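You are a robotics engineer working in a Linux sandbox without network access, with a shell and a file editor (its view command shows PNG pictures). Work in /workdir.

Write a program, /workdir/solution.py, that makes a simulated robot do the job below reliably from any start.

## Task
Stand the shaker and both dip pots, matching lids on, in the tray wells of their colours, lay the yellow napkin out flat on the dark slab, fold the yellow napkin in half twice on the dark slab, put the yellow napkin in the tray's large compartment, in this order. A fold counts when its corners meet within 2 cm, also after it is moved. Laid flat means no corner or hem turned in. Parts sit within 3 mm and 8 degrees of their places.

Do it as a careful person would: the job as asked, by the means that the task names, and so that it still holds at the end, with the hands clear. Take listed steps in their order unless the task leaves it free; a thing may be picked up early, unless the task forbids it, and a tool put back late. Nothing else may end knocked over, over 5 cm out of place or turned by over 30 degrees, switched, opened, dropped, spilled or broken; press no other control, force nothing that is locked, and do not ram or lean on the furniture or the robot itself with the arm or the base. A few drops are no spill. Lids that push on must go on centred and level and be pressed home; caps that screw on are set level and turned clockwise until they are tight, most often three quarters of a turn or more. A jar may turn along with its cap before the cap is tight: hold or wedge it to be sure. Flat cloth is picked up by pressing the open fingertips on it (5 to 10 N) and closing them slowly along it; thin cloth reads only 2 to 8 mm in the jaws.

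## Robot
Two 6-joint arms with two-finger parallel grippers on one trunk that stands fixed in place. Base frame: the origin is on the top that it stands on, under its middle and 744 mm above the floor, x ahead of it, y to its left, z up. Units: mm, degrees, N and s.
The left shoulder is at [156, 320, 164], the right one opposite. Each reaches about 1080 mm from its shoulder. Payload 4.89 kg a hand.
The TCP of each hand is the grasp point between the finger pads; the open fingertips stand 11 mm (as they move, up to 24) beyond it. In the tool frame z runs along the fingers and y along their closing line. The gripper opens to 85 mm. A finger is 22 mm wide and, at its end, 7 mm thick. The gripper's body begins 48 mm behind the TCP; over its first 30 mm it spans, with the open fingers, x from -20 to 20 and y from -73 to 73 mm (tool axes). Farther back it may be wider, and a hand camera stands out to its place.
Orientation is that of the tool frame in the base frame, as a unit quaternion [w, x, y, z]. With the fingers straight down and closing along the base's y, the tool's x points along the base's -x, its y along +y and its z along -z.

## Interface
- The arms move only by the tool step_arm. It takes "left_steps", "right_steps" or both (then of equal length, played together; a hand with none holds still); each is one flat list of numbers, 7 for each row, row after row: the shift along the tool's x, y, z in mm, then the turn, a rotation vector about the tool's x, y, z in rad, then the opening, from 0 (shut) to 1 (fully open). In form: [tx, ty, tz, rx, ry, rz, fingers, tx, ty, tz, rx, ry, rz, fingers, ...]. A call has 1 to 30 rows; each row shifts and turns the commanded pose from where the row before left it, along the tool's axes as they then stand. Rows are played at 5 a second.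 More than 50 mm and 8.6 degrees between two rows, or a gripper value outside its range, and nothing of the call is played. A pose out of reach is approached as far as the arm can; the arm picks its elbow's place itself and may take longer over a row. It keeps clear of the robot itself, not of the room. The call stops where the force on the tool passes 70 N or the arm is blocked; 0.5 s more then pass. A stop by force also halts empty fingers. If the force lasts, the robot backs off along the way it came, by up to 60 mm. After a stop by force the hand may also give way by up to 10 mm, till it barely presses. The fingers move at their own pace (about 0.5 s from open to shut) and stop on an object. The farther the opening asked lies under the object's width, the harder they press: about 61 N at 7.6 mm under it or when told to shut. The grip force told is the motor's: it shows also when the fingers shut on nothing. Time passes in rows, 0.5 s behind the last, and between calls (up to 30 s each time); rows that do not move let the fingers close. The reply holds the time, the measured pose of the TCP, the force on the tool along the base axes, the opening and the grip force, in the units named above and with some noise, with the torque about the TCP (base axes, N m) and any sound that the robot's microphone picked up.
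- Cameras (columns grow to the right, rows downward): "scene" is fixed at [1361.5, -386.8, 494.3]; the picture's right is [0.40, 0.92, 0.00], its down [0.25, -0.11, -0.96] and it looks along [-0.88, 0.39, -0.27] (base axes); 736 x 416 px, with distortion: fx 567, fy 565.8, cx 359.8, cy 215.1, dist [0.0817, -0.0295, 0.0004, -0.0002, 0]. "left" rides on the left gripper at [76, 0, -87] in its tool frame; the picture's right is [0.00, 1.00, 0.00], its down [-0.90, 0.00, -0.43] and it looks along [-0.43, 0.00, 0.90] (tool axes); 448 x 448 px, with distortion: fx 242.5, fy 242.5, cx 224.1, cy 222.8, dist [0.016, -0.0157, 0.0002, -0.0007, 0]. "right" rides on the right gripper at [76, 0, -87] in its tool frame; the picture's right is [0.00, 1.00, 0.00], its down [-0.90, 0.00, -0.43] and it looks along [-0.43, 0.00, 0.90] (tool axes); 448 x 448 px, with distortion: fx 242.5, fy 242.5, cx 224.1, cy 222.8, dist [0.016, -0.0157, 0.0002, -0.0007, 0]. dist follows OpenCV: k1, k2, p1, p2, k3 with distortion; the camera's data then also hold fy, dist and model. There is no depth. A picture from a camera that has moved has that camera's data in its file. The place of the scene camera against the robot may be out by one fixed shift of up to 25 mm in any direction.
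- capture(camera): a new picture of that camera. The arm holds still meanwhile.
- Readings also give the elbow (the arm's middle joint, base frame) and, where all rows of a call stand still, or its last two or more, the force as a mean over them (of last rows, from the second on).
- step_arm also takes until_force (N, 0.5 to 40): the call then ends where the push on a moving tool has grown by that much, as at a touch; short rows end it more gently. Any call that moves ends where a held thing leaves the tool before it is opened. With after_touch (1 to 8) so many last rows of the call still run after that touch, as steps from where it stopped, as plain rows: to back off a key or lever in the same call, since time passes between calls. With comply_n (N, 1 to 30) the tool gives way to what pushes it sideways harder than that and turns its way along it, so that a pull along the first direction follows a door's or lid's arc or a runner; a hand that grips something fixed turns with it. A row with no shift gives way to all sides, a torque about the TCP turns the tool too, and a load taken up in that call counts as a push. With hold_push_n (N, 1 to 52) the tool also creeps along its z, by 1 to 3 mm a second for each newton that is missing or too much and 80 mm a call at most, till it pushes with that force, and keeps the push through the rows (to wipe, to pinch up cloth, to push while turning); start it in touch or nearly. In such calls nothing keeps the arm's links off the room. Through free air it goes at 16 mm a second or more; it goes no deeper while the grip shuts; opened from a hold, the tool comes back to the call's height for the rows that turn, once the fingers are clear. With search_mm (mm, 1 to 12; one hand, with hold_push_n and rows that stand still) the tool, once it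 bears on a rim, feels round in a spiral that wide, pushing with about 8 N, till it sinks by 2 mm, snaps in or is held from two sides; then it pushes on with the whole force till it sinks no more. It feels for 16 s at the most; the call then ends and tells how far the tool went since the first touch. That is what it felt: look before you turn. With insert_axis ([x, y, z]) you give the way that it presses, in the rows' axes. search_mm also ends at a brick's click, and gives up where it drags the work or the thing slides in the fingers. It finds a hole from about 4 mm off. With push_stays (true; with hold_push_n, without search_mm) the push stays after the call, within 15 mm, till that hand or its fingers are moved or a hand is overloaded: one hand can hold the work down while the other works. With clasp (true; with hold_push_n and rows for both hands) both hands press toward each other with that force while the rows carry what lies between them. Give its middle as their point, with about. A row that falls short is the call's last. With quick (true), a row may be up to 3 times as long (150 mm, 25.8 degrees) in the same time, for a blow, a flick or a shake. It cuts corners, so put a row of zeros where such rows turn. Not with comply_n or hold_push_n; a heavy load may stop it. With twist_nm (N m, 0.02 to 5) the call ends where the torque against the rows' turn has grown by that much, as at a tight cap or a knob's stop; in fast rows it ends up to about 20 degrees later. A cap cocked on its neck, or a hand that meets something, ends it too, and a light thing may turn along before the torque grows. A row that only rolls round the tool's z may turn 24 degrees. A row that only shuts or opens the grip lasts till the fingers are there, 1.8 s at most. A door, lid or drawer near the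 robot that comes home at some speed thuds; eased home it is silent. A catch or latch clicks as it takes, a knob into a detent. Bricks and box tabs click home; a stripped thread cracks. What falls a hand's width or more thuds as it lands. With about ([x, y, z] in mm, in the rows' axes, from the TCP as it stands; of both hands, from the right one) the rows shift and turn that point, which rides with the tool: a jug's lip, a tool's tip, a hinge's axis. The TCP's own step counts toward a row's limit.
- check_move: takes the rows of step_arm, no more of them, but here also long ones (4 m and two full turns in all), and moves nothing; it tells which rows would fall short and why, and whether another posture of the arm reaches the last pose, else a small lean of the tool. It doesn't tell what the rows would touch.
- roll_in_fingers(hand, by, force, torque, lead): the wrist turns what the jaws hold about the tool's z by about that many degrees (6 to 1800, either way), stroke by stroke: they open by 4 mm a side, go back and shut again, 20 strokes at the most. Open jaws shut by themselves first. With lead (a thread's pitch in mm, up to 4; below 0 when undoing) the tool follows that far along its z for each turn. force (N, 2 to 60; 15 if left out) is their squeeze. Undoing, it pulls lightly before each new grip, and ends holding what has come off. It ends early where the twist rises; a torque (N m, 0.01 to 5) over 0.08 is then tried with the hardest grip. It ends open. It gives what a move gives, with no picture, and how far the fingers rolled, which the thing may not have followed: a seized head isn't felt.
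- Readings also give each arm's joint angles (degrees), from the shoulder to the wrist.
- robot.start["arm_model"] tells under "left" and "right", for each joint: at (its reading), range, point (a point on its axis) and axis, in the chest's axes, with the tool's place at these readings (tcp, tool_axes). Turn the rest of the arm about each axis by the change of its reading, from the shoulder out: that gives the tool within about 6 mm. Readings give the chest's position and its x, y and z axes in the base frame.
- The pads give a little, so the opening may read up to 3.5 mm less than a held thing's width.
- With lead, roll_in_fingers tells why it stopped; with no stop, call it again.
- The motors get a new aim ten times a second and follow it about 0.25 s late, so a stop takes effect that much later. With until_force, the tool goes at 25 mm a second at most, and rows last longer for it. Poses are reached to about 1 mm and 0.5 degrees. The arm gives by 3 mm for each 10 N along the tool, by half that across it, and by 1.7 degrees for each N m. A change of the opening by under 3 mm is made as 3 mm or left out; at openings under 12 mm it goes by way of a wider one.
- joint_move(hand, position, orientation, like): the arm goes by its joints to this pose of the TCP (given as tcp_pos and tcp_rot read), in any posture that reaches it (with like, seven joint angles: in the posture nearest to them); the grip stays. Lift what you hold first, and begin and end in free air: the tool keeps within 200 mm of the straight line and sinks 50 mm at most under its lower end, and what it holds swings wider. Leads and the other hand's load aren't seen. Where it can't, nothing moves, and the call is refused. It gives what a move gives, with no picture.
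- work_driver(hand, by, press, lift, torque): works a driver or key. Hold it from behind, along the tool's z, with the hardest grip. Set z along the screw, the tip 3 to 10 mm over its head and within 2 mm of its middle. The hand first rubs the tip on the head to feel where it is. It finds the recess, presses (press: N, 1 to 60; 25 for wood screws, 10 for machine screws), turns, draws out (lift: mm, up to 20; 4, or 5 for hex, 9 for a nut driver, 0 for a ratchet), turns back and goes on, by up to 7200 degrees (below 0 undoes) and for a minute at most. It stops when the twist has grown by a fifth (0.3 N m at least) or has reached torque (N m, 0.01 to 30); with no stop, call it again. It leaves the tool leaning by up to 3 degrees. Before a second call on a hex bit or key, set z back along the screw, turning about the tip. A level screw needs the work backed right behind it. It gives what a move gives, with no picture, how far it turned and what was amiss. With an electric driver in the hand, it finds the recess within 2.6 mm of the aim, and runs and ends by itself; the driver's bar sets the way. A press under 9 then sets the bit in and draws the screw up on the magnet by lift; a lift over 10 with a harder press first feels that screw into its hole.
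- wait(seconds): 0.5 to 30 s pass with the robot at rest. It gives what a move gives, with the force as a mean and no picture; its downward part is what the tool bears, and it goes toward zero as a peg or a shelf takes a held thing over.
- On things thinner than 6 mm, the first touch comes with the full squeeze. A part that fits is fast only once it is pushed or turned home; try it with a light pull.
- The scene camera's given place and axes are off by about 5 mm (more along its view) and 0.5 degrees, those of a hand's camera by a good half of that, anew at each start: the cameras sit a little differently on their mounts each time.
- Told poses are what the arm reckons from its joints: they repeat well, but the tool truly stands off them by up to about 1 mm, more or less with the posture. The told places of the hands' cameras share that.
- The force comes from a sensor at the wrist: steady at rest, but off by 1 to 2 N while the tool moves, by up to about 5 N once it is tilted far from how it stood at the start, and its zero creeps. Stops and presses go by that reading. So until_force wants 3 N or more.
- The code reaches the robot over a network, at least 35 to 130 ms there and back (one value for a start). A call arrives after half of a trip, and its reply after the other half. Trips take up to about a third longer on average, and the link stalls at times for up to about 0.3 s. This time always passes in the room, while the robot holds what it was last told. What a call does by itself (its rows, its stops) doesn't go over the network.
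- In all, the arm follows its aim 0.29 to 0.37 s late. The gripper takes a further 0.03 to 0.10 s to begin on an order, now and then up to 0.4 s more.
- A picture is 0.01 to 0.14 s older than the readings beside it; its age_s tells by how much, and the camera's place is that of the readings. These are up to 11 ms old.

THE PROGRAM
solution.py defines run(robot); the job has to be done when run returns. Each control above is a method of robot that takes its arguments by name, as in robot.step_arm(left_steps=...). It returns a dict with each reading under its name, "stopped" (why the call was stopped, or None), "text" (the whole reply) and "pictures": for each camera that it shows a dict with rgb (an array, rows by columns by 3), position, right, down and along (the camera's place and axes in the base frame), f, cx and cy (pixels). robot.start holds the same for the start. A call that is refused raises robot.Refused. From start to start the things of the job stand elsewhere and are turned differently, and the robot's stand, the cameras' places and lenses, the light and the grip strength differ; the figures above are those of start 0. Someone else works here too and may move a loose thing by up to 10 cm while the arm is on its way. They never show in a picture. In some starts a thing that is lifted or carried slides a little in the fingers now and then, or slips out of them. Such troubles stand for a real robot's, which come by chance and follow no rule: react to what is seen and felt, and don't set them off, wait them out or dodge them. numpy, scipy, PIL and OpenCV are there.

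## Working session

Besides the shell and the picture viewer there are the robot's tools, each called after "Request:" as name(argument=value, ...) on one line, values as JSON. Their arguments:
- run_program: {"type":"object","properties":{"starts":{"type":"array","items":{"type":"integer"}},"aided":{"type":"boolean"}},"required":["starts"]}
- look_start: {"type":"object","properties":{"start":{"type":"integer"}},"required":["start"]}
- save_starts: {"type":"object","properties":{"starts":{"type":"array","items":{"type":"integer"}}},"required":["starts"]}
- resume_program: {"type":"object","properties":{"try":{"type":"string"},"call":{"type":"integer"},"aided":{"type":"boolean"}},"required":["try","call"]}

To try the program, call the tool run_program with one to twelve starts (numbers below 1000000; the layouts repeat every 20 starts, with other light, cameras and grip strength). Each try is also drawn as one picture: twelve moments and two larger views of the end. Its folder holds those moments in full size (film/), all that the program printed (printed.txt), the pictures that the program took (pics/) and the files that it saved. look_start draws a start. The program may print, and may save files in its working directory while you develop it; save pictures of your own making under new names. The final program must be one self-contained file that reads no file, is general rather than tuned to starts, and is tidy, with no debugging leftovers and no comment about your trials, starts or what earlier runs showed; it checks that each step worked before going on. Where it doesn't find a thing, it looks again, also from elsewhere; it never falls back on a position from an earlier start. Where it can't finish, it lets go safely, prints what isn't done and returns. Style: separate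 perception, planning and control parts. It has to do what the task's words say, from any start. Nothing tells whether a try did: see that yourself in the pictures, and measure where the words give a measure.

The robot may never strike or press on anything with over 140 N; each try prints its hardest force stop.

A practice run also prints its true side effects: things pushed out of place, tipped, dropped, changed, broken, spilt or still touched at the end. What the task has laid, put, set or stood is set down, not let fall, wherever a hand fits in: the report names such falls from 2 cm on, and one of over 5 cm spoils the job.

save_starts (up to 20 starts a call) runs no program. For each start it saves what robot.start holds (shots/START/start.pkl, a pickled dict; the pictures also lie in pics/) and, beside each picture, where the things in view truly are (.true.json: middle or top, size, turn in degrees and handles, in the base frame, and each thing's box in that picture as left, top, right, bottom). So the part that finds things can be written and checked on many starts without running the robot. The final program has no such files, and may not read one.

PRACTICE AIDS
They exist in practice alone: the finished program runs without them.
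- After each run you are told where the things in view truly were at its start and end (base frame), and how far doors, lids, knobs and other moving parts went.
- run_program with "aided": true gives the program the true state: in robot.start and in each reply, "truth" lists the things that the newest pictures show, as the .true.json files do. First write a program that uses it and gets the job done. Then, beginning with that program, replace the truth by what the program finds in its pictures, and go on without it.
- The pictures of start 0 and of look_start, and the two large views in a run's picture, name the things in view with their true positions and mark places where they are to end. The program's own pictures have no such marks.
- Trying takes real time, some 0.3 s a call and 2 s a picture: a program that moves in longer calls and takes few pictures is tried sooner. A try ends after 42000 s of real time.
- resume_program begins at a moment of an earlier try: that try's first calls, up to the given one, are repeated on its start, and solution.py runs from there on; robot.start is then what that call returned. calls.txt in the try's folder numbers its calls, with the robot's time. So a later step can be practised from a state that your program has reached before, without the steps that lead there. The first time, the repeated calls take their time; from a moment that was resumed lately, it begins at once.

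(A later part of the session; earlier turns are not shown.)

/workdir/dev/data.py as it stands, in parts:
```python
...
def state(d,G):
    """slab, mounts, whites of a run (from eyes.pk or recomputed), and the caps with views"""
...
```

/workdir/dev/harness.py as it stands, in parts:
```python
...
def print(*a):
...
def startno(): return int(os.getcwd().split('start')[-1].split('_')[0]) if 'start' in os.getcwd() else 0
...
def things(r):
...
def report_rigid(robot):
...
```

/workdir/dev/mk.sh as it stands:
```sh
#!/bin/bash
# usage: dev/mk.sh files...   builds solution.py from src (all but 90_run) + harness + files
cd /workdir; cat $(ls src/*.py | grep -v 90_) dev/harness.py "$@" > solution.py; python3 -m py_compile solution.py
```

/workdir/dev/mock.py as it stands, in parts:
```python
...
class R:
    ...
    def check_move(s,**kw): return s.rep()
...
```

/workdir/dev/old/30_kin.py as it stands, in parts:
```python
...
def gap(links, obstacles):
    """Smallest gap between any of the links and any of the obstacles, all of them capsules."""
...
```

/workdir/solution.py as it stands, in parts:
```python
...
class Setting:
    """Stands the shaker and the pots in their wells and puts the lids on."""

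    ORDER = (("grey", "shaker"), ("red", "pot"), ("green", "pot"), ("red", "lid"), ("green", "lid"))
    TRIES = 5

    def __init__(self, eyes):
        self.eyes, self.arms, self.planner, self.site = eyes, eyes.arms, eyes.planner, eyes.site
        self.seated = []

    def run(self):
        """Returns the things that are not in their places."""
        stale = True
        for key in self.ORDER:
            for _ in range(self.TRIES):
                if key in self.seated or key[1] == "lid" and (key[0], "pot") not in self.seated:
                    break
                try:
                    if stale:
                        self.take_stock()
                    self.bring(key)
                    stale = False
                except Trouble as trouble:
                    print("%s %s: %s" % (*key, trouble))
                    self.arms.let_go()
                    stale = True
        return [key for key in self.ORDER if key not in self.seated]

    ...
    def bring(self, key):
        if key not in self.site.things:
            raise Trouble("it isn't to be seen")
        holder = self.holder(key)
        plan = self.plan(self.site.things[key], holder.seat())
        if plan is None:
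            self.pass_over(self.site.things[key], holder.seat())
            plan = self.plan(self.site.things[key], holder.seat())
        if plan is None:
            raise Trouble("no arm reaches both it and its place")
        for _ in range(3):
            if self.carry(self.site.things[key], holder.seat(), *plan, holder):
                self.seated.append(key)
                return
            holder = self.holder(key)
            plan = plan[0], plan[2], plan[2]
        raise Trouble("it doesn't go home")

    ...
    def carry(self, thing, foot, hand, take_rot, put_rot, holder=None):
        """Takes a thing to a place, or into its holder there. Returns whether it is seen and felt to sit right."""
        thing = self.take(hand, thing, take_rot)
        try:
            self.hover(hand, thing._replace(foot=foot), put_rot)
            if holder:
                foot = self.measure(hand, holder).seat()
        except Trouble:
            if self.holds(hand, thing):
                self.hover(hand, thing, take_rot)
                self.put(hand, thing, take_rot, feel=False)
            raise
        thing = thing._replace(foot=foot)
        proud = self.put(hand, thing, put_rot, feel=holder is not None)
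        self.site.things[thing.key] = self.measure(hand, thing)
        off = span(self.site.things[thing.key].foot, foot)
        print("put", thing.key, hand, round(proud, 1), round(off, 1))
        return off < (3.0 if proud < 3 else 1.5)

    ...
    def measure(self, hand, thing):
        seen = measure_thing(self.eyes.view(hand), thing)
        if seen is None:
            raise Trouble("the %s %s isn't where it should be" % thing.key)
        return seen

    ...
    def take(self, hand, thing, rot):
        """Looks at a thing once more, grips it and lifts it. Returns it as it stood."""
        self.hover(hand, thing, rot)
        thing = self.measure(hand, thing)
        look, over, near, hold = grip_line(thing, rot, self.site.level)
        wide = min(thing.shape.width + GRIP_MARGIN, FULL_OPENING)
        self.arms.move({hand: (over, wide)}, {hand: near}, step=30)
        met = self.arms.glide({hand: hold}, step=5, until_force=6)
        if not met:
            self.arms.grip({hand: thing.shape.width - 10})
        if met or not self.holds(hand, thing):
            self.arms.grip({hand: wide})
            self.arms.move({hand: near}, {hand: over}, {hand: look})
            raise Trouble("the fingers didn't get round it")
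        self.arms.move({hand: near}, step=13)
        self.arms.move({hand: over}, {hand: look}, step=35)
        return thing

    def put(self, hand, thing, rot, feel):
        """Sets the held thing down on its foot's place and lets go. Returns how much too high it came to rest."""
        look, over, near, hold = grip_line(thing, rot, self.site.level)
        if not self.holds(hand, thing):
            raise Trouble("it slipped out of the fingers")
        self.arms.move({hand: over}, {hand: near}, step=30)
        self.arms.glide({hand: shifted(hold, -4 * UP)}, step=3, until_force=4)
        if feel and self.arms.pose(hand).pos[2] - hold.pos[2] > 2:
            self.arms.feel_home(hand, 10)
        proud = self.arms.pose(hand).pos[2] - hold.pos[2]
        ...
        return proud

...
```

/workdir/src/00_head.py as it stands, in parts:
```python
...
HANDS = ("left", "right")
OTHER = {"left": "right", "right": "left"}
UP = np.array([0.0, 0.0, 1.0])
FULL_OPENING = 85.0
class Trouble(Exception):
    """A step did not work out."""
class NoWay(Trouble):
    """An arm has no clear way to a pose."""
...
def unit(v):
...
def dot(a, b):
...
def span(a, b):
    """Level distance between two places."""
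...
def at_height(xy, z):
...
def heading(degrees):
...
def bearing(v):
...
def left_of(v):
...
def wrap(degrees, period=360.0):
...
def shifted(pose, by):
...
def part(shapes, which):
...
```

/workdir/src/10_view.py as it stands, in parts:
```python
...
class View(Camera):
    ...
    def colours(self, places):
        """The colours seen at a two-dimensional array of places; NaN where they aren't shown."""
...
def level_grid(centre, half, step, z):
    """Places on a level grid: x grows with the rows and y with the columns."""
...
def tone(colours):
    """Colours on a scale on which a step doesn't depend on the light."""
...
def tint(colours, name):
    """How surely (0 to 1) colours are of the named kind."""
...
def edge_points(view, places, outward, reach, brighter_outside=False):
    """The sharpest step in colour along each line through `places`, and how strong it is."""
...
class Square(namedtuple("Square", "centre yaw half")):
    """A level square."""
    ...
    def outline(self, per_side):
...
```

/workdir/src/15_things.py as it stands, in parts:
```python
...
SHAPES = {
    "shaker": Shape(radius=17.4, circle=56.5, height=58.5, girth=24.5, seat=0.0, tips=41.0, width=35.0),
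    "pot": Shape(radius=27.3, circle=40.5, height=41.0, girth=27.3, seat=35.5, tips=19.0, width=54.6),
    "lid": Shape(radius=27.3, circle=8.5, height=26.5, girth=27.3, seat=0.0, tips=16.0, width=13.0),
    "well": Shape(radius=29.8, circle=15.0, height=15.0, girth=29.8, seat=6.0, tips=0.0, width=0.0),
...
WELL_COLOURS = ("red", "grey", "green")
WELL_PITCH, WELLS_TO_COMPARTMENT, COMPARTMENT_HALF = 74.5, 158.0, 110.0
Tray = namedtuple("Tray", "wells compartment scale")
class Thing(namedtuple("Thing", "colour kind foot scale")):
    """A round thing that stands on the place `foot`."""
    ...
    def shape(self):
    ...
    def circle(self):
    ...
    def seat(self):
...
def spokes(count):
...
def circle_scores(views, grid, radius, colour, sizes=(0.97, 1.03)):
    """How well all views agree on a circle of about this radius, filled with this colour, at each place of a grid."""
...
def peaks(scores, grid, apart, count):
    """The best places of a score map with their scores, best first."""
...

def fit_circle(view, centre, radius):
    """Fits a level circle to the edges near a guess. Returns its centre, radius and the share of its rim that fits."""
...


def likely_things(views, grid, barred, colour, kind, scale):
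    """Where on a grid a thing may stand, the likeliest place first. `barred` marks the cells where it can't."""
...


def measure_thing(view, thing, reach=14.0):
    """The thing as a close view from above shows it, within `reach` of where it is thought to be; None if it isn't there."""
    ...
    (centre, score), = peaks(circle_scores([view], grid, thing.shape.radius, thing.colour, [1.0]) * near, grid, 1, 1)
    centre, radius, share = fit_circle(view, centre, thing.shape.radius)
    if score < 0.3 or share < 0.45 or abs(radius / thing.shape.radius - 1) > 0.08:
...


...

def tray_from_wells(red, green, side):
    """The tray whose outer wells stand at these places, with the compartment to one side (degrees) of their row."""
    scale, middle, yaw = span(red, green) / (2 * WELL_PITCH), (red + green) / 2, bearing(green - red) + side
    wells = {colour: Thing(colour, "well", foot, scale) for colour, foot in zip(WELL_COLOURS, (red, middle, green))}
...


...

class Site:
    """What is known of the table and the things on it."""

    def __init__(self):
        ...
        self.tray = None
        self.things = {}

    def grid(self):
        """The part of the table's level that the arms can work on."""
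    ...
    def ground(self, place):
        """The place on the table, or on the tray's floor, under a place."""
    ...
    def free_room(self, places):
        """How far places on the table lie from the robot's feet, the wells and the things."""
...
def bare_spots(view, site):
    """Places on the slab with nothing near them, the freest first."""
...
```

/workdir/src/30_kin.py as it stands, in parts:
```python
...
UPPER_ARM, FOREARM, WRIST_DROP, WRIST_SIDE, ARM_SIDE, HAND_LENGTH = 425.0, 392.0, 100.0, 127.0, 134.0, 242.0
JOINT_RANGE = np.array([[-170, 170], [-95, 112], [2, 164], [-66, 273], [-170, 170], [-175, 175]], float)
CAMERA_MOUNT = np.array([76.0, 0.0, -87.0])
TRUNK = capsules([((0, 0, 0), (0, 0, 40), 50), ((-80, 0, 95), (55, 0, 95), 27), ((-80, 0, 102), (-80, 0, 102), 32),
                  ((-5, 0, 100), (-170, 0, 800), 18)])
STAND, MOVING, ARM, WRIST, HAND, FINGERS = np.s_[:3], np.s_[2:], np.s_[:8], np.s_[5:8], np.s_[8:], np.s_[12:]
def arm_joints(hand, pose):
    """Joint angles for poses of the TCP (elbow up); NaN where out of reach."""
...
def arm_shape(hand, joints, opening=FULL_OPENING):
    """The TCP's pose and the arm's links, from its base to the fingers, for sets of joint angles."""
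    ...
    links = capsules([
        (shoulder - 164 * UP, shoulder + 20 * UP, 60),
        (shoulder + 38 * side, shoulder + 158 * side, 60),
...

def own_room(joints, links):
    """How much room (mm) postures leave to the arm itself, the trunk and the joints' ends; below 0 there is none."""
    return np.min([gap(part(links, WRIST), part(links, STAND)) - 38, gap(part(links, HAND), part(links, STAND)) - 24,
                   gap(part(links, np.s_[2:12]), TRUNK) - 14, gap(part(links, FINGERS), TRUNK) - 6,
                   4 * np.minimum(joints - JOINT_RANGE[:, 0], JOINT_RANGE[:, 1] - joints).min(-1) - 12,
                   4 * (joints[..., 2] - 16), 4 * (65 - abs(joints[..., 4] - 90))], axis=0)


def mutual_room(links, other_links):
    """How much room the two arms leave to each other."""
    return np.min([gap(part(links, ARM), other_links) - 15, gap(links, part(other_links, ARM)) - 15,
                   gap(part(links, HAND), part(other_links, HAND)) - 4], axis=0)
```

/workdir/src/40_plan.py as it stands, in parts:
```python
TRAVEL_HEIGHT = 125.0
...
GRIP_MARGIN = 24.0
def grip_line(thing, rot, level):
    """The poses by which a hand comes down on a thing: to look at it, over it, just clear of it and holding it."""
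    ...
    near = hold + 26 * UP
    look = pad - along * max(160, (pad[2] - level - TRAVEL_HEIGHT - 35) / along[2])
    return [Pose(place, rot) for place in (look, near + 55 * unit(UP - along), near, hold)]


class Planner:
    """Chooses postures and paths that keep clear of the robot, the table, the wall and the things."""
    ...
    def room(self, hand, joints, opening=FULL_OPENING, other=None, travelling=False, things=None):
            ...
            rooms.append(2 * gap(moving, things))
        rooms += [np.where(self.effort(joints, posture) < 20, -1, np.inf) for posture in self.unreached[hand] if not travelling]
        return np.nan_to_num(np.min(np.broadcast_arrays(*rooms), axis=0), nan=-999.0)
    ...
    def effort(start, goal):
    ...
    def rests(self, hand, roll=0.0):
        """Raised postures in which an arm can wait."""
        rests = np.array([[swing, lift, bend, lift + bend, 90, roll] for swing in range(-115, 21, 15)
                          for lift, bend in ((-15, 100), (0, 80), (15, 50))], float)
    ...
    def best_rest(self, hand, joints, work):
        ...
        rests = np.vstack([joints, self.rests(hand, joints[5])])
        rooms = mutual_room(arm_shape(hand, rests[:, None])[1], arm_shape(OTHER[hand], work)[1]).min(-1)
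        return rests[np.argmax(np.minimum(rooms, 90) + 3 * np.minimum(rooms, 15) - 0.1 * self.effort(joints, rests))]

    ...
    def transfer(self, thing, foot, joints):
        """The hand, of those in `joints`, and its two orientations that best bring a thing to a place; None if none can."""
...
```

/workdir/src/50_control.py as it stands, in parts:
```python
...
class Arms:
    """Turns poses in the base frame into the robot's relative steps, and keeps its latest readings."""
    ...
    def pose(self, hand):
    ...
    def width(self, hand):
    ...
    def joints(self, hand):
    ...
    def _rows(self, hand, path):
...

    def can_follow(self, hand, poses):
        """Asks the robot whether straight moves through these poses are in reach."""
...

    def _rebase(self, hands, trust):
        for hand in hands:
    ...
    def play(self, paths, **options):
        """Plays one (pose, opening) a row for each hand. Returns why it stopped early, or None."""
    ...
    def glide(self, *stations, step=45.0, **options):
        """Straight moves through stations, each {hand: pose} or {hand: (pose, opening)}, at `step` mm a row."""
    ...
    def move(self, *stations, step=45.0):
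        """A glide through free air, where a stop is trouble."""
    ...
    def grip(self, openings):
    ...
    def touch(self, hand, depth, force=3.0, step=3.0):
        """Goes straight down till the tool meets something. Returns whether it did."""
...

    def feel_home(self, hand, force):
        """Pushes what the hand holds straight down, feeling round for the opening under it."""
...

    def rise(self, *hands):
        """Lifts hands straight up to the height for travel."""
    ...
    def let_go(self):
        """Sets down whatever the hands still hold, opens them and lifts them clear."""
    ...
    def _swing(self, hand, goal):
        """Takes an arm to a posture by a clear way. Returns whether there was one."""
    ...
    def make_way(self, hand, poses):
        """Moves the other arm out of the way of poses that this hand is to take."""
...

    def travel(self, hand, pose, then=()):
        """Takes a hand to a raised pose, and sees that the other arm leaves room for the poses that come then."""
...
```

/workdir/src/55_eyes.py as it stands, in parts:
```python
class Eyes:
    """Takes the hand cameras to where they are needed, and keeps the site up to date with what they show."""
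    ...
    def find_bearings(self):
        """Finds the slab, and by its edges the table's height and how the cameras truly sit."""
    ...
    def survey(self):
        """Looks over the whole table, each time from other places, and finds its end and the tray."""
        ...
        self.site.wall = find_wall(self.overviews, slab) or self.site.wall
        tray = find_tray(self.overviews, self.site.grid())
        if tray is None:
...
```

View /tmp/m.png

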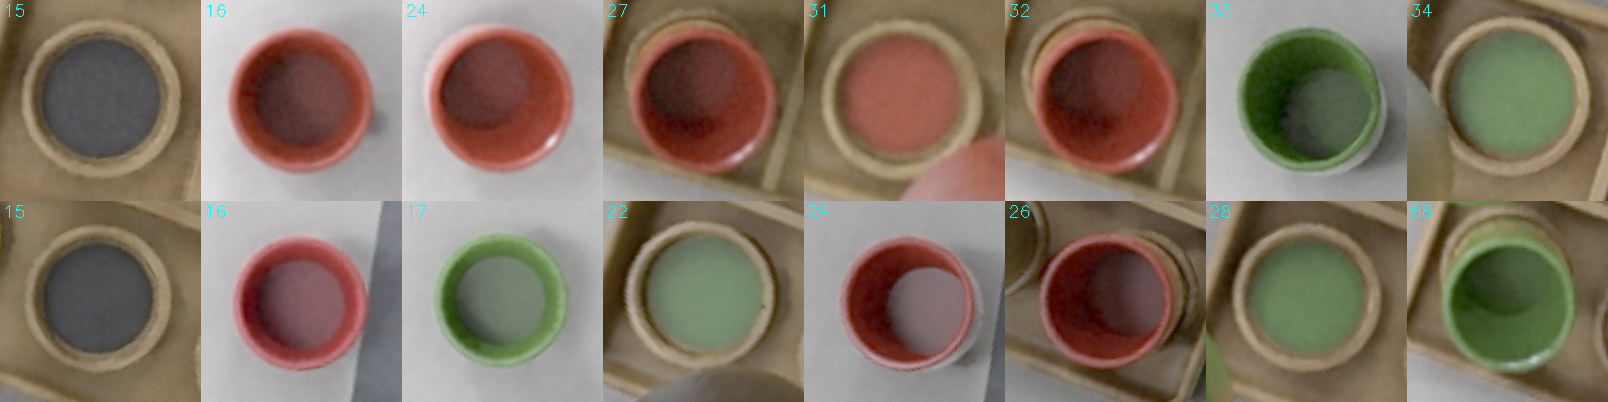

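```bash
cd /workdir && python3 - <<'P'
import re
def sub(f,a,b,n=1):
    s=open(f).read(); assert a in s,(f,a); open(f,'w').write(s.replace(a,b,n))
def cut(f,a,b,new):
    s=open(f).read(); i=s.index(a); j=s.index(b,i) if b else len(s); open(f,'w').write(s[:i]+new+s[j:])
open('dev/ed.py','w').write('''def sub(f,a,b,n=1):
    f='/workdir/'+f; s=open(f).read(); assert a in s,(f,a); open(f,'w').write(s.replace(a,b,n))
def cut(f,a,b,new):
    f='/workdir/'+f; s=open(f).read(); i=s.index(a); j=s.index(b,i) if b else len(s); open(f,'w').write(s[:i]+new+s[j:])
''')
f='src/15_things.py'
cut(f,'def fit_circle','def likely_things','''def fit_circle(view, centre, radius, doubt):
    """Fits a level circle to the edges near a guess, leaving out the side where the wall under it shows.

    Returns its centre, its radius and the share of its rim that fits.
    """
    outward, sight = spokes(72), view.origin - centre
    outward = outward[(outward @ sight - radius) / sight[2] < 0.04]
    model = np.c_[outward[:, :2], np.ones(len(outward))]
    for reach in (doubt, 2.0, 1.5):
        points, strengths = edge_points(view, centre + radius * outward, outward, reach)
        offsets = dot(points - centre, outward) - radius
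        sure = strengths > 0.025
        if sure.sum() < 20:
            return centre, radius, 0.0
        fit = optimize.least_squares(lambda change: model[sure] @ change - offsets[sure], np.zeros(3),
                                     loss="cauchy", f_scale=0.4)
        centre, radius = centre + at_height(fit.x, 0), radius + fit.x[2]
    return centre, radius, np.sum(abs(fit.fun) < 0.7) / len(outward)


''')
cut(f,'    centre, radius, share = fit_circle','def tray_from_wells','''    centre, radius, share = fit_circle(view, centre, thing.shape.radius, 2.0 if thing.kind == "well" else 4.5)
    if score < 0.3 or share < 0.45 or abs(radius / thing.shape.radius - 1) > 0.09:
        return None
    return thing._replace(foot=at_height(centre, thing.foot[2]))


def is_hollow(view, thing):
    """Whether a round thing is darker inside its rim, as an open pot is."""
    rings = thing.circle() + thing.shape.radius * np.array([0.7, 0.93])[:, None, None] * spokes(36)
    inner, rim = np.nan_to_num(view.colours(rings).max(-1), nan=1.0) + 1
    return np.median(inner / rim) < 0.88


def find_tray(views, grid, marks):
    """The tray, known by the `marks` on top at its outer wells and the wooden floor beside them; None if it isn't shown."""
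    level = grid[0, 0, 2]
    wood = np.nan_to_num(np.fmax.reduce([tint(view.colours(grid), "wood") for view in views]))

    def places_of(mark):
        radius = mark.shape.radius * (0.85 if mark.kind == "well" else 1.0)
        scores = circle_scores(views, grid + (mark.circle()[2] - level) * UP, radius, mark.colour, (0.92, 1.0, 1.08))
        return peaks(scores, grid, 30, 4)

    best, least = None, 0.3
    for (red, red_score), (green, green_score), side in itertools.product(*map(places_of, marks), (-90, 90)):
        tray = tray_from_wells(red, green, side)
        floor = np.vstack([tray.compartment._replace(half=half).outline(5)[0] for half in (40, 90)])
        cells = (floor - grid[0, 0])[:, :2] / (grid[1, 0, 0] - grid[0, 0, 0])
        score = min(red_score, green_score) * ndimage.map_coordinates(wood, cells.T, order=1).mean()
        if 0.85 < tray.scale < 1.18 and score > least:
            best, least = tray, score
    return best


''')
cut(f,'def tray_from_wells','class Site','''def tray_from_wells(red, green, side, scale=None):
    """The tray whose outer wells stand at these places, with the compartment to one side (degrees) of their row."""
    scale = scale or span(red, green) / (2 * WELL_PITCH)
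    middle, yaw = (red + green) / 2, bearing(green - red) + side
    wells = {colour: Thing(colour, "well", foot, scale) for colour, foot in zip(WELL_COLOURS, (red, middle, green))}
    centre = wells["grey"].seat() + at_height(heading(yaw), 0) * WELLS_TO_COMPARTMENT * scale
    return Tray(wells, Square(centre, yaw, COMPARTMENT_HALF * scale), scale)


def in_place(tray, key):
    """A thing as it stands in its place in the tray."""
    colour, kind = key
    return Thing(colour, kind, holder_of(tray, key).seat(), tray.scale)


def holder_of(tray, key):
    """The well that a thing goes into, or the pot that a lid goes onto."""
    colour, kind = key
    return in_place(tray, (colour, "pot")) if kind == "lid" else tray.wells[colour]


def tray_marks(tray, seated):
    """What is on top at the tray's outer wells, when the things named in `seated` are in their places."""
    return [next((in_place(tray, (colour, kind)) for kind in ("lid", "pot") if (colour, kind) in seated), tray.wells[colour])
            for colour in ("red", "green")]


def measure_tray(view, tray, seated):
    """The tray as a close view of its wells shows it; None if they aren't there."""
    marks = [measure_thing(view, mark) for mark in tray_marks(tray, seated)]
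    if not all(marks):
        return None
    red, green = (at_height(mark.foot, tray.wells["grey"].foot[2]) for mark in marks)
    return tray_from_wells(red, green, 90 * np.sign(wrap(tray.compartment.yaw - bearing(green - red))))


''')
sub(f,'def tray_from_wells(red, green, side, scale=None):','def tray_from_wells(red, green, side):')
sub(f,'''    scale = scale or span(red, green) / (2 * WELL_PITCH)
    middle, yaw = (red + green) / 2, bearing(green - red) + side''','''    scale, middle, yaw = span(red, green) / (2 * WELL_PITCH), (red + green) / 2, bearing(green - red) + side''')
sub(f,'tips=41.0','tips=46.0')
sub(f,'        self.things = {}\n','        self.things = {}\n        self.seated = []\n')

f='src/30_kin.py'
sub(f,'shoulder + 20 * UP, 60)','shoulder + 10 * UP, 72)')
cut(f,'def own_room',None,'''def own_room(joints, links):
    """How much room (mm) postures leave to the arm itself, the trunk, the joints' ends and singular postures."""
    lift, bend, pitch = np.moveaxis(np.radians(joints[..., 1:4]), -1, 0)
    wrist_reach = UPPER_ARM * np.sin(lift) + FOREARM * np.sin(lift + bend) + WRIST_DROP * np.cos(lift + bend - pitch)
    return np.min([gap(part(links, WRIST), part(links, STAND)) - 30, stand_room(links, links),
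                   gap(part(links, np.s_[2:12]), TRUNK) - 14, gap(part(links, FINGERS), TRUNK) - 6,
                   4 * np.minimum(joints - JOINT_RANGE[:, 0], JOINT_RANGE[:, 1] - joints).min(-1) - 12,
                   4 * (joints[..., 2] - 16), 4 * (65 - abs(joints[..., 4] - 90)), wrist_reach - 90], axis=0)


def stand_room(links, stand_links):
    """A hand's room to an arm's stand, round which the robot keeps a wide berth."""
    return (gap(part(links, HAND), part(stand_links, STAND)) - 24) / 2


def mutual_room(links, other_links):
    """How much room the two arms leave to each other."""
    return np.min([gap(part(links, ARM), other_links) - 15, gap(links, part(other_links, ARM)) - 15,
                   stand_room(links, other_links), gap(part(links, HAND), part(other_links, HAND)) - 4], axis=0)
''')

f='src/40_plan.py'
sub(f,'''    look = pad - along * max(160, (pad[2] - level - TRAVEL_HEIGHT - 35) / along[2])
''','''    sight = rot @ unit([max(rot[2, 0] / along[2], -0.22), 0, 1])
    lens_on_foot = thing.foot - rot @ CAMERA_MOUNT
    look = lens_on_foot - sight * max(255 + shape.tips, (lens_on_foot[2] - level - TRAVEL_HEIGHT - 35) / sight[2])
''')
sub(f,'posture) < 20','posture) < 14')
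sub(f,'range(-115, 21, 15)','range(-90, 21, 15)')
sub(f,'''        rooms = mutual_room(arm_shape(hand, rests[:, None])[1], arm_shape(OTHER[hand], work)[1]).min(-1)
        return rests[np.argmax(np.minimum(rooms, 90) + 3 * np.minimum(rooms, 15) - 0.1 * self.effort(joints, rests))]''',
'''        rooms = mutual_room(arm_shape(OTHER[hand], work)[1], arm_shape(hand, rests[:, None])[1])
        worth = np.minimum(rooms, 60).mean(-1) + 4 * np.minimum(rooms.min(-1), 30)
        return rests[np.argmax(worth - 0.1 * self.effort(joints, rests))]''')

f='src/50_control.py'
cut(f,'    def can_follow','    def _rebase','''    def can_follow(self, hand, path):
        """Asks the robot whether straight moves along a path of (pose, opening) are in reach."""
        return "fall short" not in self.robot.check_move(**{hand + "_steps": self._rows(hand, path)})["text"]

''')
cut(f,'    def feel_home','    def rise','''    def bearing_point(self, hand, height):
        """Presses down lightly and backs off; the change in the load tells where, at a height, the tool bears."""
        start, loads = self.aim[hand], []
        for rise in (-1.5, 2.5):
            self.play({hand: [(shifted(start, rise * UP), self.opening[hand])] * 4})
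            loads.append(np.append(self.force(hand), self.readings[hand + "_wrist_torque"]))
        force, torque = np.split(loads[0] - loads[1], 2)
        lever = (height - start.pos[2]) * force[:2] + left_of(torque)
        return at_height(start.pos[:2] + lever / max(force[2], 1.0), height)

''')
cut(f,'    def travel',None,'''    def travel(self, hand, pose, then=(), opening=FULL_OPENING):
        """Takes a hand to a raised pose, and makes sure that there is room for the poses that come then."""
        self.make_way(hand, [pose, *then])
        if not self._swing(hand, arm_joints(hand, pose)):
            self._give_up(hand, pose)
        if then and not self.can_follow(hand, [(later, opening) for later in then]):
            self._give_up(hand, then[-1])

    def _give_up(self, hand, pose):
        self.planner.unreached[hand].append(arm_joints(hand, pose))
        raise NoWay("no clear way for the %s arm" % hand)
''')

f='src/55_eyes.py'
cut(f,'        tray = find_tray(',None,'''        self.site.tray = self.locate_tray()

    def locate_tray(self):
        site = self.site
        pattern = site.tray or tray_from_wells(site.level * UP, at_height((2 * WELL_PITCH, 0), site.level), 90)
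        tray = find_tray(self.overviews, site.grid(), tray_marks(pattern, site.seated))
        for view in self.look(tray.wells["grey"].foot, 290) if tray else ():
            tray = measure_tray(view, tray, site.seated)
        if tray is None:
            raise Trouble("the tray isn't to be seen")
        return tray

    def find_things(self):
        """Finds the things that aren't seated yet in the last survey, and makes sure of each from close by."""
        site, grid = self.site, self.site.grid()
        site.things = {key: in_place(site.tray, key) for key in site.seated}
        for key in self.THINGS:
            if key not in site.seated:
                guesses = likely_things(self.overviews, grid, site.free_room(grid) < 20, *key, site.tray.scale)
                found = next(filter(None, map(self.confirm, guesses)), None)
                if found:
                    site.things[key] = found

    def confirm(self, guess):
        for view in self.look(guess.circle(), 270):
            thing = measure_thing(view, guess._replace(foot=self.site.ground(guess.foot)))
            if thing and (thing.kind == "shaker" or is_hollow(view, thing) == (thing.kind == "pot")):
                return thing
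        return None
''')
P
cat > src/60_rigid.py <<'P'


# ======================================================================================
# The job: shaker, pots and lids
# ======================================================================================

class Setting:
    """Stands the shaker and the pots in their wells and puts the lids on."""

    ORDER = (("grey", "shaker"), ("red", "pot"), ("green", "pot"), ("red", "lid"), ("green", "lid"))
    TRIES, WAYS, NUDGES = 5, 8, 7

    def __init__(self, eyes):
        self.eyes, self.arms, self.planner, self.site = eyes, eyes.arms, eyes.planner, eyes.site

    def run(self):
        """Returns the things that are not in their places."""
        seated, stale = self.site.seated, True
        for key in self.ORDER:
            for _ in range(self.TRIES):
                if key in seated or key[1] == "lid" and (key[0], "pot") not in seated:
                    break
                try:
                    if stale:
                        self.eyes.survey()
                        self.eyes.find_things()
                    self.bring(key)
                    seated.append(key)
                    stale = False
                except Trouble as trouble:
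                    print("%s %s: %s" % (*key, trouble))
                    self.arms.let_go()
                    stale = True
        return [key for key in self.ORDER if key not in seated]

    def bring(self, key):
        """Takes a thing to its place by the first way that the arms can go."""
        if key not in self.site.things:
            raise Trouble("it isn't to be seen")
        holder = holder_of(self.site.tray, key)
        for _ in range(self.WAYS):
            thing = self.site.things[key]
            plan = self.plan(thing, holder.seat())
            try:
                if plan is None:
                    self.pass_over(thing, holder.seat())
                elif self.carry(thing, holder.seat(), *plan, holder):
                    return
            except NoWay:
                continue
        raise Trouble("it doesn't come home")

    def plan(self, thing, foot):
        return self.planner.transfer(thing, foot, {hand: self.arms.joints(hand) for hand in HANDS})

    def pass_over(self, thing, goal):
        """Stands a thing on a bare part of the slab, where it can be gripped anew."""
        for view in self.eyes.look(self.site.slab.centre, 480):
            for spot in bare_spots(view, self.site):
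                plan = self.plan(thing, spot)
                if plan and self.plan(thing._replace(foot=spot), goal):
                    return self.carry(thing, spot, *plan)
        raise Trouble("no arm reaches both it and its place")

    def carry(self, thing, foot, hand, take_rot, put_rot, holder=None):
        """Takes a thing to a place, or into its holder there. Returns whether it is seen and felt to sit right."""
        thing = self.take(hand, thing, take_rot)
        try:
            self.hover(hand, thing._replace(foot=foot), put_rot)
            if holder:
                foot = self.measure(hand, holder).seat()
        except Trouble:
            if self.holds(hand, thing):
                self.hover(hand, thing, take_rot)
                self.put(hand, thing, take_rot, nudges=0)
            raise
        thing = thing._replace(foot=foot)
        proud = self.put(hand, thing, put_rot, self.NUDGES if holder else 0)
        self.site.things[thing.key] = self.measure(hand, thing)
        off = span(self.site.things[thing.key].foot, foot)
        print("put", thing.key, hand, round(np.degrees(np.arccos(-put_rot[2, 2]))), round(proud, 1), round(off, 1))  # DEBUG
        return off < (3.5 if proud < 2.5 else 1.5)

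    def hover(self, hand, thing, rot):
        look, *descent = grip_line(thing, rot, self.site.level)
        self.arms.travel(hand, look, descent, thing.shape.width + GRIP_MARGIN)

    def measure(self, hand, thing):
        seen = measure_thing(self.eyes.view(hand), thing)
        if seen is None:
            raise Trouble("the %s %s isn't where it should be" % thing.key)
        return seen

    def holds(self, hand, thing):
        return abs(self.arms.width(hand) - thing.shape.width) < 5.5

    def take(self, hand, thing, rot):
        """Looks at a thing once more, grips it and lifts it. Returns it as it stood."""
        self.hover(hand, thing, rot)
        thing = self.measure(hand, thing)
        look, over, near, hold = grip_line(thing, rot, self.site.level)
        wide = min(thing.shape.width + GRIP_MARGIN, FULL_OPENING)
        self.arms.move({hand: (over, wide)}, {hand: near}, step=30)
        met = self.arms.glide({hand: hold}, step=5, until_force=6)
        if not met:
            self.arms.grip({hand: thing.shape.width - 10})
        if met or not self.holds(hand, thing):
            self.arms.grip({hand: wide})
            self.arms.move({hand: near}, {hand: over}, {hand: look})
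            raise Trouble("the fingers didn't get round it")
        self.arms.move({hand: near}, step=13)
        self.arms.move({hand: over}, {hand: look}, step=35)
        return thing

    def put(self, hand, thing, rot, nudges):
        """Sets the held thing down on its foot's place and lets go. Returns how much too high it came to rest.

        Where it catches on a rim, it is lifted a little and nudged away from the side that bore.
        """
        arms = self.arms
        look, over, near, hold = grip_line(thing, rot, self.site.level)
        if not self.holds(hand, thing):
            raise Trouble("it slipped out of the fingers")
        arms.move({hand: over}, {hand: near}, step=30)
        for nudges_left in range(nudges, -1, -1):
            arms.touch(hand, arms.aim[hand].pos[2] - hold.pos[2] + 5, step=1.5)
            off = arms.pose(hand).pos - hold.pos
            if off[2] < 2 or not nudges_left:
                break
            foot = thing.foot + off
            away = foot - arms.bearing_point(hand, foot[2])
            print("nudge", off.round(1), away.round())  # DEBUG
            arms.glide({hand: shifted(arms.aim[hand], 1.4 * unit(away))})
        arms.grip({hand: thing.shape.width + 16})
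        arms.move({hand: shifted(arms.aim[hand], 26 * UP)}, {hand: over}, *[{hand: (look, FULL_OPENING)}] * 3, step=30)
        return off[2]
P
sed -i 's/tips=16.0, width=13.0/tips=16.0, width=15.0/' src/15_things.py
cat > dev/e21.py <<'P'
def main(robot):
    eyes=start_eyes(robot); S=Setting(eyes); print('left over',S.run())
    eyes.look(eyes.site.tray.wells['grey'].foot,290)
    report_rigid(robot)
    if startno()%20 in(1,2):
        a=eyes.arms; t=eyes.site.things['red','lid']; h,rot,_=S.plan(t,t.foot); S.hover(h,t,rot); t=S.measure(h,t); l=grip_line(t,rot,eyes.site.level)
        a.move({h:(l[1],0)},{h:l[2]}); a.touch(h,26)
        for f in(20,35,52): a.play({h:[(a.aim[h],0)]*8},hold_push_n=f); print('PRESS',a.readings['text'][:60],a.pose(h).pos,a.force(h),'ound' in a.readings['text'])
        a.glide({h:l[2]},{h:(l[0],85)}); eyes.view(h); report_rigid(robot)
P
cat >> dev/harness.py <<'P'
def start_eyes(robot):
    eyes=Eyes(Arms(robot,Planner(Site()))); eyes.find_bearings(); pickle.dump((tuple(eyes.site.slab),eyes.mounts,eyes.whites),open('eyes.pk','wb')); return eyes
P
python3 dev/t_meas.py runs/019_start5 runs/019_start10 | grep -E "pot|well|FAIL" | cut -c1-90; cat dev/t_plan.py; python3 dev/t_plan.py
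```

```text
import sys,time; sys.path.insert(0,'dev'); from data import *; from lay import layout
G=src(); globals().update(G)
N={'pepper shaker':('grey','shaker'),'salsa pot':('red','pot'),'guacamole pot':('green','pot'),'salsa pot lid':('red','lid'),'guacamole pot lid':('green','lid')}
def true_site(s):
    T,st=layout(s); sl=T.get('dark slab',{'top':[282,66,-5],'yaw':-95}); S=np.array(sl['top'],float); site=Site(); site.level=S[2]; site.slab=Square(S,sl['yaw']+90,210); n=site.slab.axes()[:,1]; site.wall=(n,n@S+636)
    tr=T['bamboo tasting tray']; sc=tr['size'][1]/322; A=turn(UP,tr['yaw']); site.tray=tray_from_wells(*[at_height(tr['centre'],S[2])+A@[k*74.5,114.4,0]*sc for k in(-1,1)],-90)
    for n,k in N.items(): site.things[k]=Thing(*k,at_height(T[n]['centre'],S[2]),sc)
    return site,st,T
if __name__=='__main__':
  for s in range(20):
    site,st,T=true_site(s); pl=Planner(site); J={h:np.delete(st[h+'_joint angles'],2) for h in HANDS}; o=[]; t0=time.time()
    f=lambda p:'%s%d'%(p[0][0],round(np.degrees(np.arccos(min(1,-p[1][2,2]))))) if p else 'NONE'
    for k in N.values():
        th=site.things[k]; goal=(site.things[k[0],'pot'] if k[1]=='lid' else site.tray.wells[k[0]]).seat(); p=pl.transfer(th,goal,J)
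        sp=site.slab.centre+site.slab.axes()@[120,-120,0]
        o.append(f(p) if p else f(pl.transfer(th,sp,J))+'>'+f(pl.transfer(th._replace(foot=sp),goal,J))); site.things[k]=th._replace(foot=goal)
    print(s,*o,'%.1fs'%(time.time()-t0),len(pl.rests('left')))
0 l30 l15 r45 l15 l0 2.4s 12
1 r15 r0 r0 r0 r0 2.1s 13
2 l0 r0 r0 r15 r30 3.0s 11
3 l45 r45 l15 r45 l15 3.8s 12
4 r0 l0 r0 l45 r0 2.4s 12
5 r0 r0 r0 l0 l0 1.9s 10
6 r0 r0 r15 r45 l15 3.4s 12
7 r0 l0 r0 r0 r45 1.7s 7
8 l30 r45 l15 l45 l0 4.0s 13
9 l0 l0 r0 l0 r45 1.8s 10
10 l0 l0 r15 r30 l45 2.2s 9
11 l0 r0 r0 r45 l15 2.5s 12
12 l0 l0 r0 l0 r0 2.0s 15
13 l0 l0 l0 l0 r0 1.9s 10
14 l45 l30 l15 l30 l0 2.2s 10
15 l0 r0 r0 r0 r0 1.4s 10
16 l45 r30 r0 l15 r0 1.5s 4
17 r0 l0 r0 l0 r0 1.9s 13
18 r0 r30 r15 r45 r30 2.9s 10
19 l0 l30 l15 r30 l0 1.8s 10Traceback (most recent call last):
  File "/workdir/dev/t_meas.py", line 21, in <module>
    (ce,score),=peaks(circle_scores([v],grid,t.shape.radius,t.colour,[1.0])*near,grid,1,1); ce,r,share=fit_circle(v,ce,t.shape.radius)
                                                                                                       ~~~~~~~~~~^^^^^^^^^^^^^^^^^^^^^
TypeError: fit_circle() missing 1 required positional argument: 'doubt'
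```

```bash
cd /workdir && sed -i "s/fit_circle(v,ce,t.shape.radius)/fit_circle(v,ce,t.shape.radius,2 if t.kind=='well' else 4.5)/" dev/t_meas.py && python3 dev/t_meas.py runs/019_start5 runs/019_start10 | grep -E "pot|well|FAIL" | cut -c1-90; dev/mk.sh dev/e21.py; python3 dev/mock.py 16 | tail -3;  python3 -m pyflakes solution.py 2>&1 | head
```

```text
15 l grey well obl 0.02 sc 0.65 sh 1.00 r 0.997 hol 0.28  e 0.5 0.6 
16 r red pot obl 0.01 sc 0.70 sh 0.94 r 0.992 hol 0.53  e -0.1 0.5 
17 r green pot obl 0.01 sc 0.70 sh 0.69 r 0.965 hol 0.60  e 0.0 2.5 
24 r red pot obl 0.32 sc 0.71 sh 0.94 r 0.992 hol 0.59  e -0.1 -0.2 
26 r red pot obl 0.34 sc 0.64 sh 1.00 r 0.883 hol 0.78  e -0.3 -0.3 FAIL
27 r red pot obl 0.33 sc 0.63 sh 0.96 r 0.882 hol 0.76  e -0.5 -0.4 FAIL
29 r red pot obl 0.35 sc 0.64 sh 0.68 r 0.924 hol 0.67  e -2.4 0.6 
30 r red pot obl 0.33 sc 0.64 sh 0.92 r 0.878 hol 0.79  e -1.1 -0.6 FAIL
31 r red well obl 0.32 sc 0.66 sh 0.81 r 1.002 hol 0.72  e -0.6 -0.9 
32 r red pot obl 0.33 sc 0.63 sh 0.94 r 0.878 hol 0.77  e -0.3 -0.4 FAIL
33 l green pot obl 0.32 sc 0.70 sh 0.78 r 0.940 hol 0.59  e -0.0 -2.6 
34 l green well obl 0.29 sc 0.61 sh 0.88 r 0.999 hol 0.55  e -1.9 -0.7 
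35 l green pot obl 0.32 sc 0.63 sh 0.73 r 0.978 hol 0.32  e -0.0 -0.7 
15 l grey well obl 0.01 sc 0.64 sh 0.99 r 1.007 hol 0.26  e -1.5 -0.1 
16 r red pot obl 0.02 sc 0.70 sh 0.81 r 1.004 hol 0.55  e -1.4 -0.1 
17 r green pot obl 0.01 sc 0.69 sh 0.93 r 0.893 hol 0.94  e 0.2 1.2 FAIL
24 l red pot obl 0.33 sc 0.68 sh 0.83 r 0.951 hol 0.63  e -1.7 -0.9 
26 l red pot obl 0.34 sc 0.65 sh 1.00 r 0.892 hol 0.78  e 0.1 -0.2 FAIL
27 r green pot obl 0.05 sc 0.70 sh 0.85 r 1.007 hol 0.53  e -0.6 0.0 
28 r green well obl 0.04 sc 0.69 sh 1.00 r 1.012 hol 0.56  e -1.2 -1.0 
29 r green pot obl 0.04 sc 0.69 sh 0.69 r 0.951 hol 0.38  e -1.9 -0.8 
58 r green pot obl 0.45 sc 0.61 sh 1.00 r 0.882 hol 0.94  e 1.2 0.3 FAIL
67 r green pot obl 0.47 sc 0.61 sh 0.91 r 0.886 hol 0.93  e 0.8 0.3 FAIL
AttributeError: 'NoneType' object has no attribute 'wells'

mock done 16 486
python3.13: No module named pyflakes
```

```bash
cd /workdir && python3 - <<'P'
import sys; sys.path.insert(0,'dev'); from ed import *
f='src/15_things.py'
cut(f,'def fit_circle','def likely_things','''def centre_of_rings(view, centre, radius):
    """The place near a guess round which a rim looks most alike in all directions, and how alike (0 to 1) that is."""
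    rim = (np.arange(0.8 * radius, 1.13 * radius, 0.5)[:, None, None] * spokes(60)).reshape(-1, 3)
    for reach, step in ((4.8, 0.8), (0.8, 0.2)):
        centres = level_grid(centre, reach, step, centre[2]).reshape(-1, 3)
        tones = tone(view.colours(centres[:, None] + rim)).reshape(len(centres), -1, 60, 3)
        steps = np.nan_to_num(tones[:, 2:] - tones[:, :-2])
        steps /= np.linalg.norm(steps, axis=-1, keepdims=True) + 0.3
        shared = (steps.mean(2) ** 2).mean((1, 2))
        centre = centres[shared.argmax()]
    return centre, shared.max() / ((steps[shared.argmax()] ** 2).mean() + 1e-9)


''')
cut(f,'    centre, radius, share = fit_circle','def find_tray','''    centre, likeness = centre_of_rings(view, centre, thing.shape.radius)
    rings = centre + thing.shape.radius * np.array([0.7, 0.93])[:, None, None] * spokes(36)
    inner, rim = np.nan_to_num(view.colours(rings).max(-1), nan=1.0) + 1
    hollow = np.median(inner / rim) < 0.88
    if score < 0.35 or likeness < 0.25 or thing.kind == ("lid" if hollow else "pot"):
        return None
    return thing._replace(foot=at_height(centre, thing.foot[2]))


''')
cut('src/55_eyes.py','    def confirm',None,'''    def confirm(self, guess):
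        guess = guess._replace(foot=self.site.ground(guess.foot))
        return next((measure_thing(view, guess) for view in self.look(guess.circle(), 270)), None)
''')
sub('dev/t_meas.py',"ce,r,share=fit_circle(v,ce,t.shape.radius,2 if t.kind=='well' else 4.5)","r=t.shape.radius; ce,share=centre_of_rings(v,ce,r)")
P
python3 dev/t_meas.py runs/019_start5 runs/019_start10 runs/019_start0 > /tmp/o.txt; cat > dev/st_meas.py <<'P'
import sys,numpy as np,collections
D=collections.defaultdict(list)
for l in open('/tmp/o.txt'):
    w=l.split()
    if 'obl' in w: D[w[3],float(w[5])>0.15].append([float(w[i]) for i in(7,9,13,15,16)])
    if 'FAIL' in l or 'obl' in w and np.hypot(float(w[15]),float(w[16]))>2.2: print(l.strip())
for k,v in sorted(D.items()):
    v=np.array(v); print(k,len(v),'sc',v[:,0].min(),'like',v[:,1].min(),'hol',v[:,2].min(),v[:,2].max(),'bias',v[:,3].mean().round(1),'err',np.percentile(np.hypot(v[:,3],v[:,4]),[50,90,100]).round(1))
P
python3 dev/st_meas.py
```

```text
39 l grey shaker obl 0.03 sc 0.68 sh 0.77 r 1.000 hol 0.97  e 1.3 2.1
47 l grey shaker obl 0.04 sc 0.69 sh 0.80 r 1.000 hol 0.97  e 1.1 2.8
55 l grey shaker obl 0.05 sc 0.69 sh 0.80 r 1.000 hol 0.97  e 0.4 2.9
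64 l grey shaker obl 0.03 sc 0.68 sh 0.77 r 1.000 hol 0.97  e 0.5 2.4
68 l grey shaker obl 0.01 sc 0.67 sh 0.70 r 1.000 hol 0.97  e 0.8 -2.5
22 r grey shaker obl 0.53 sc 0.59 sh 0.33 r 1.000 hol 0.67  e 3.6 0.7
('lid', False) 32 sc 0.66 like 0.36 hol 0.99 1.03 bias 0.2 err [0.6 1.6 1.8]
('lid', True) 14 sc 0.55 like 0.32 hol 0.97 1.04 bias -0.5 err [1.3 2.  2.2]
('pot', False) 21 sc 0.59 like 0.57 hol 0.3 0.57 bias 0.7 err [1.2 1.9 2.1]
('pot', True) 16 sc 0.61 like 0.56 hol 0.31 0.57 bias -0.1 err [0.8 1.4 1.7]
('shaker', False) 18 sc 0.49 like 0.5 hol 0.91 0.98 bias 0.8 err [1.1 2.7 3. ]
('shaker', True) 6 sc 0.58 like 0.33 hol 0.67 1.08 bias 0.2 err [1.  2.8 3.7]
('well', False) 5 sc 0.59 like 0.71 hol 0.26 0.69 bias -0.7 err [0.8 1.5 1.6]
('well', True) 3 sc 0.53 like 0.74 hol 0.22 0.69 bias -1.4 err [1.7 2.  2.1]
```

```bash
cd /workdir && dev/mk.sh dev/e21.py; cat > dev/undef.py <<'P'
import ast,builtins,sys,symtable
src=open('/workdir/solution.py').read(); top=symtable.symtable(src,'s','exec'); defined={s.get_name() for s in top.get_symbols() if s.is_assigned() or s.is_imported() or s.is_namespace()}|set(dir(builtins))
def walk(t):
    for s in t.get_symbols():
        if s.is_global() and s.is_referenced() and s.get_name() not in defined: print('UNDEFINED',t.get_name(),s.get_name())
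    for c in t.get_children(): walk(c)
walk(top)
if len(sys.argv)>1:
    import re
    for n in ast.walk(ast.parse(src)):
        if isinstance(n,(ast.FunctionDef,ast.ClassDef)) and len(re.findall(r'\b'+n.name+r'\b',src))<2: print('UNUSED',n.name)
    for n in defined-set(dir(builtins)):
        if len(re.findall(r'\b'+n+r'\b',src))<2: print('UNUSED',n)
P
echo 'python3 dev/undef.py' >> dev/mk.sh; dev/mk.sh dev/e21.py; python3 - <<'P'
import sys; sys.path.insert(0,'/workdir/dev')
from t_meas import *
for d,ns,seated in(('runs/019_start10',range(10,16),[]),('runs/019_start10',range(34,40),[('red','pot'),('red','lid'),('green','pot')])):
    s,C,view=state(d,G); V=[view(C[n-1]) for n in ns]; site=Site(); site.level=s.centre[2]
    pat=tray_from_wells(site.level * UP, at_height((2 * WELL_PITCH, 0), site.level), 90)
    t=find_tray(V[:5],site.grid(),tray_marks(pat,seated)); print(t.compartment,t.scale); t=measure_tray(V[5],t,seated); print(t.compartment,t.scale)
P
```

```text
Square(centre=array([262.94463087, 371.61912752,   4.7365709 ]), yaw=-199.05770451012833, half=107.39644415150181) 0.9763313104681983
Square(centre=array([265.2533557 , 378.16073826,   4.72330222]), yaw=np.float64(-200.7824365255591), half=107.15318499151765) 0.9741198635592514
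Square(centre=array([268.2466443 , 374.11912752,   4.54664543]), yaw=-199.72227776444703, half=103.91447708916223) 0.9446770644469293
Square(centre=array([266.49832215, 375.30033557,   4.61865905]), yaw=np.float64(-200.7489278935211), half=105.23472683522363) 0.9566793348656694
```

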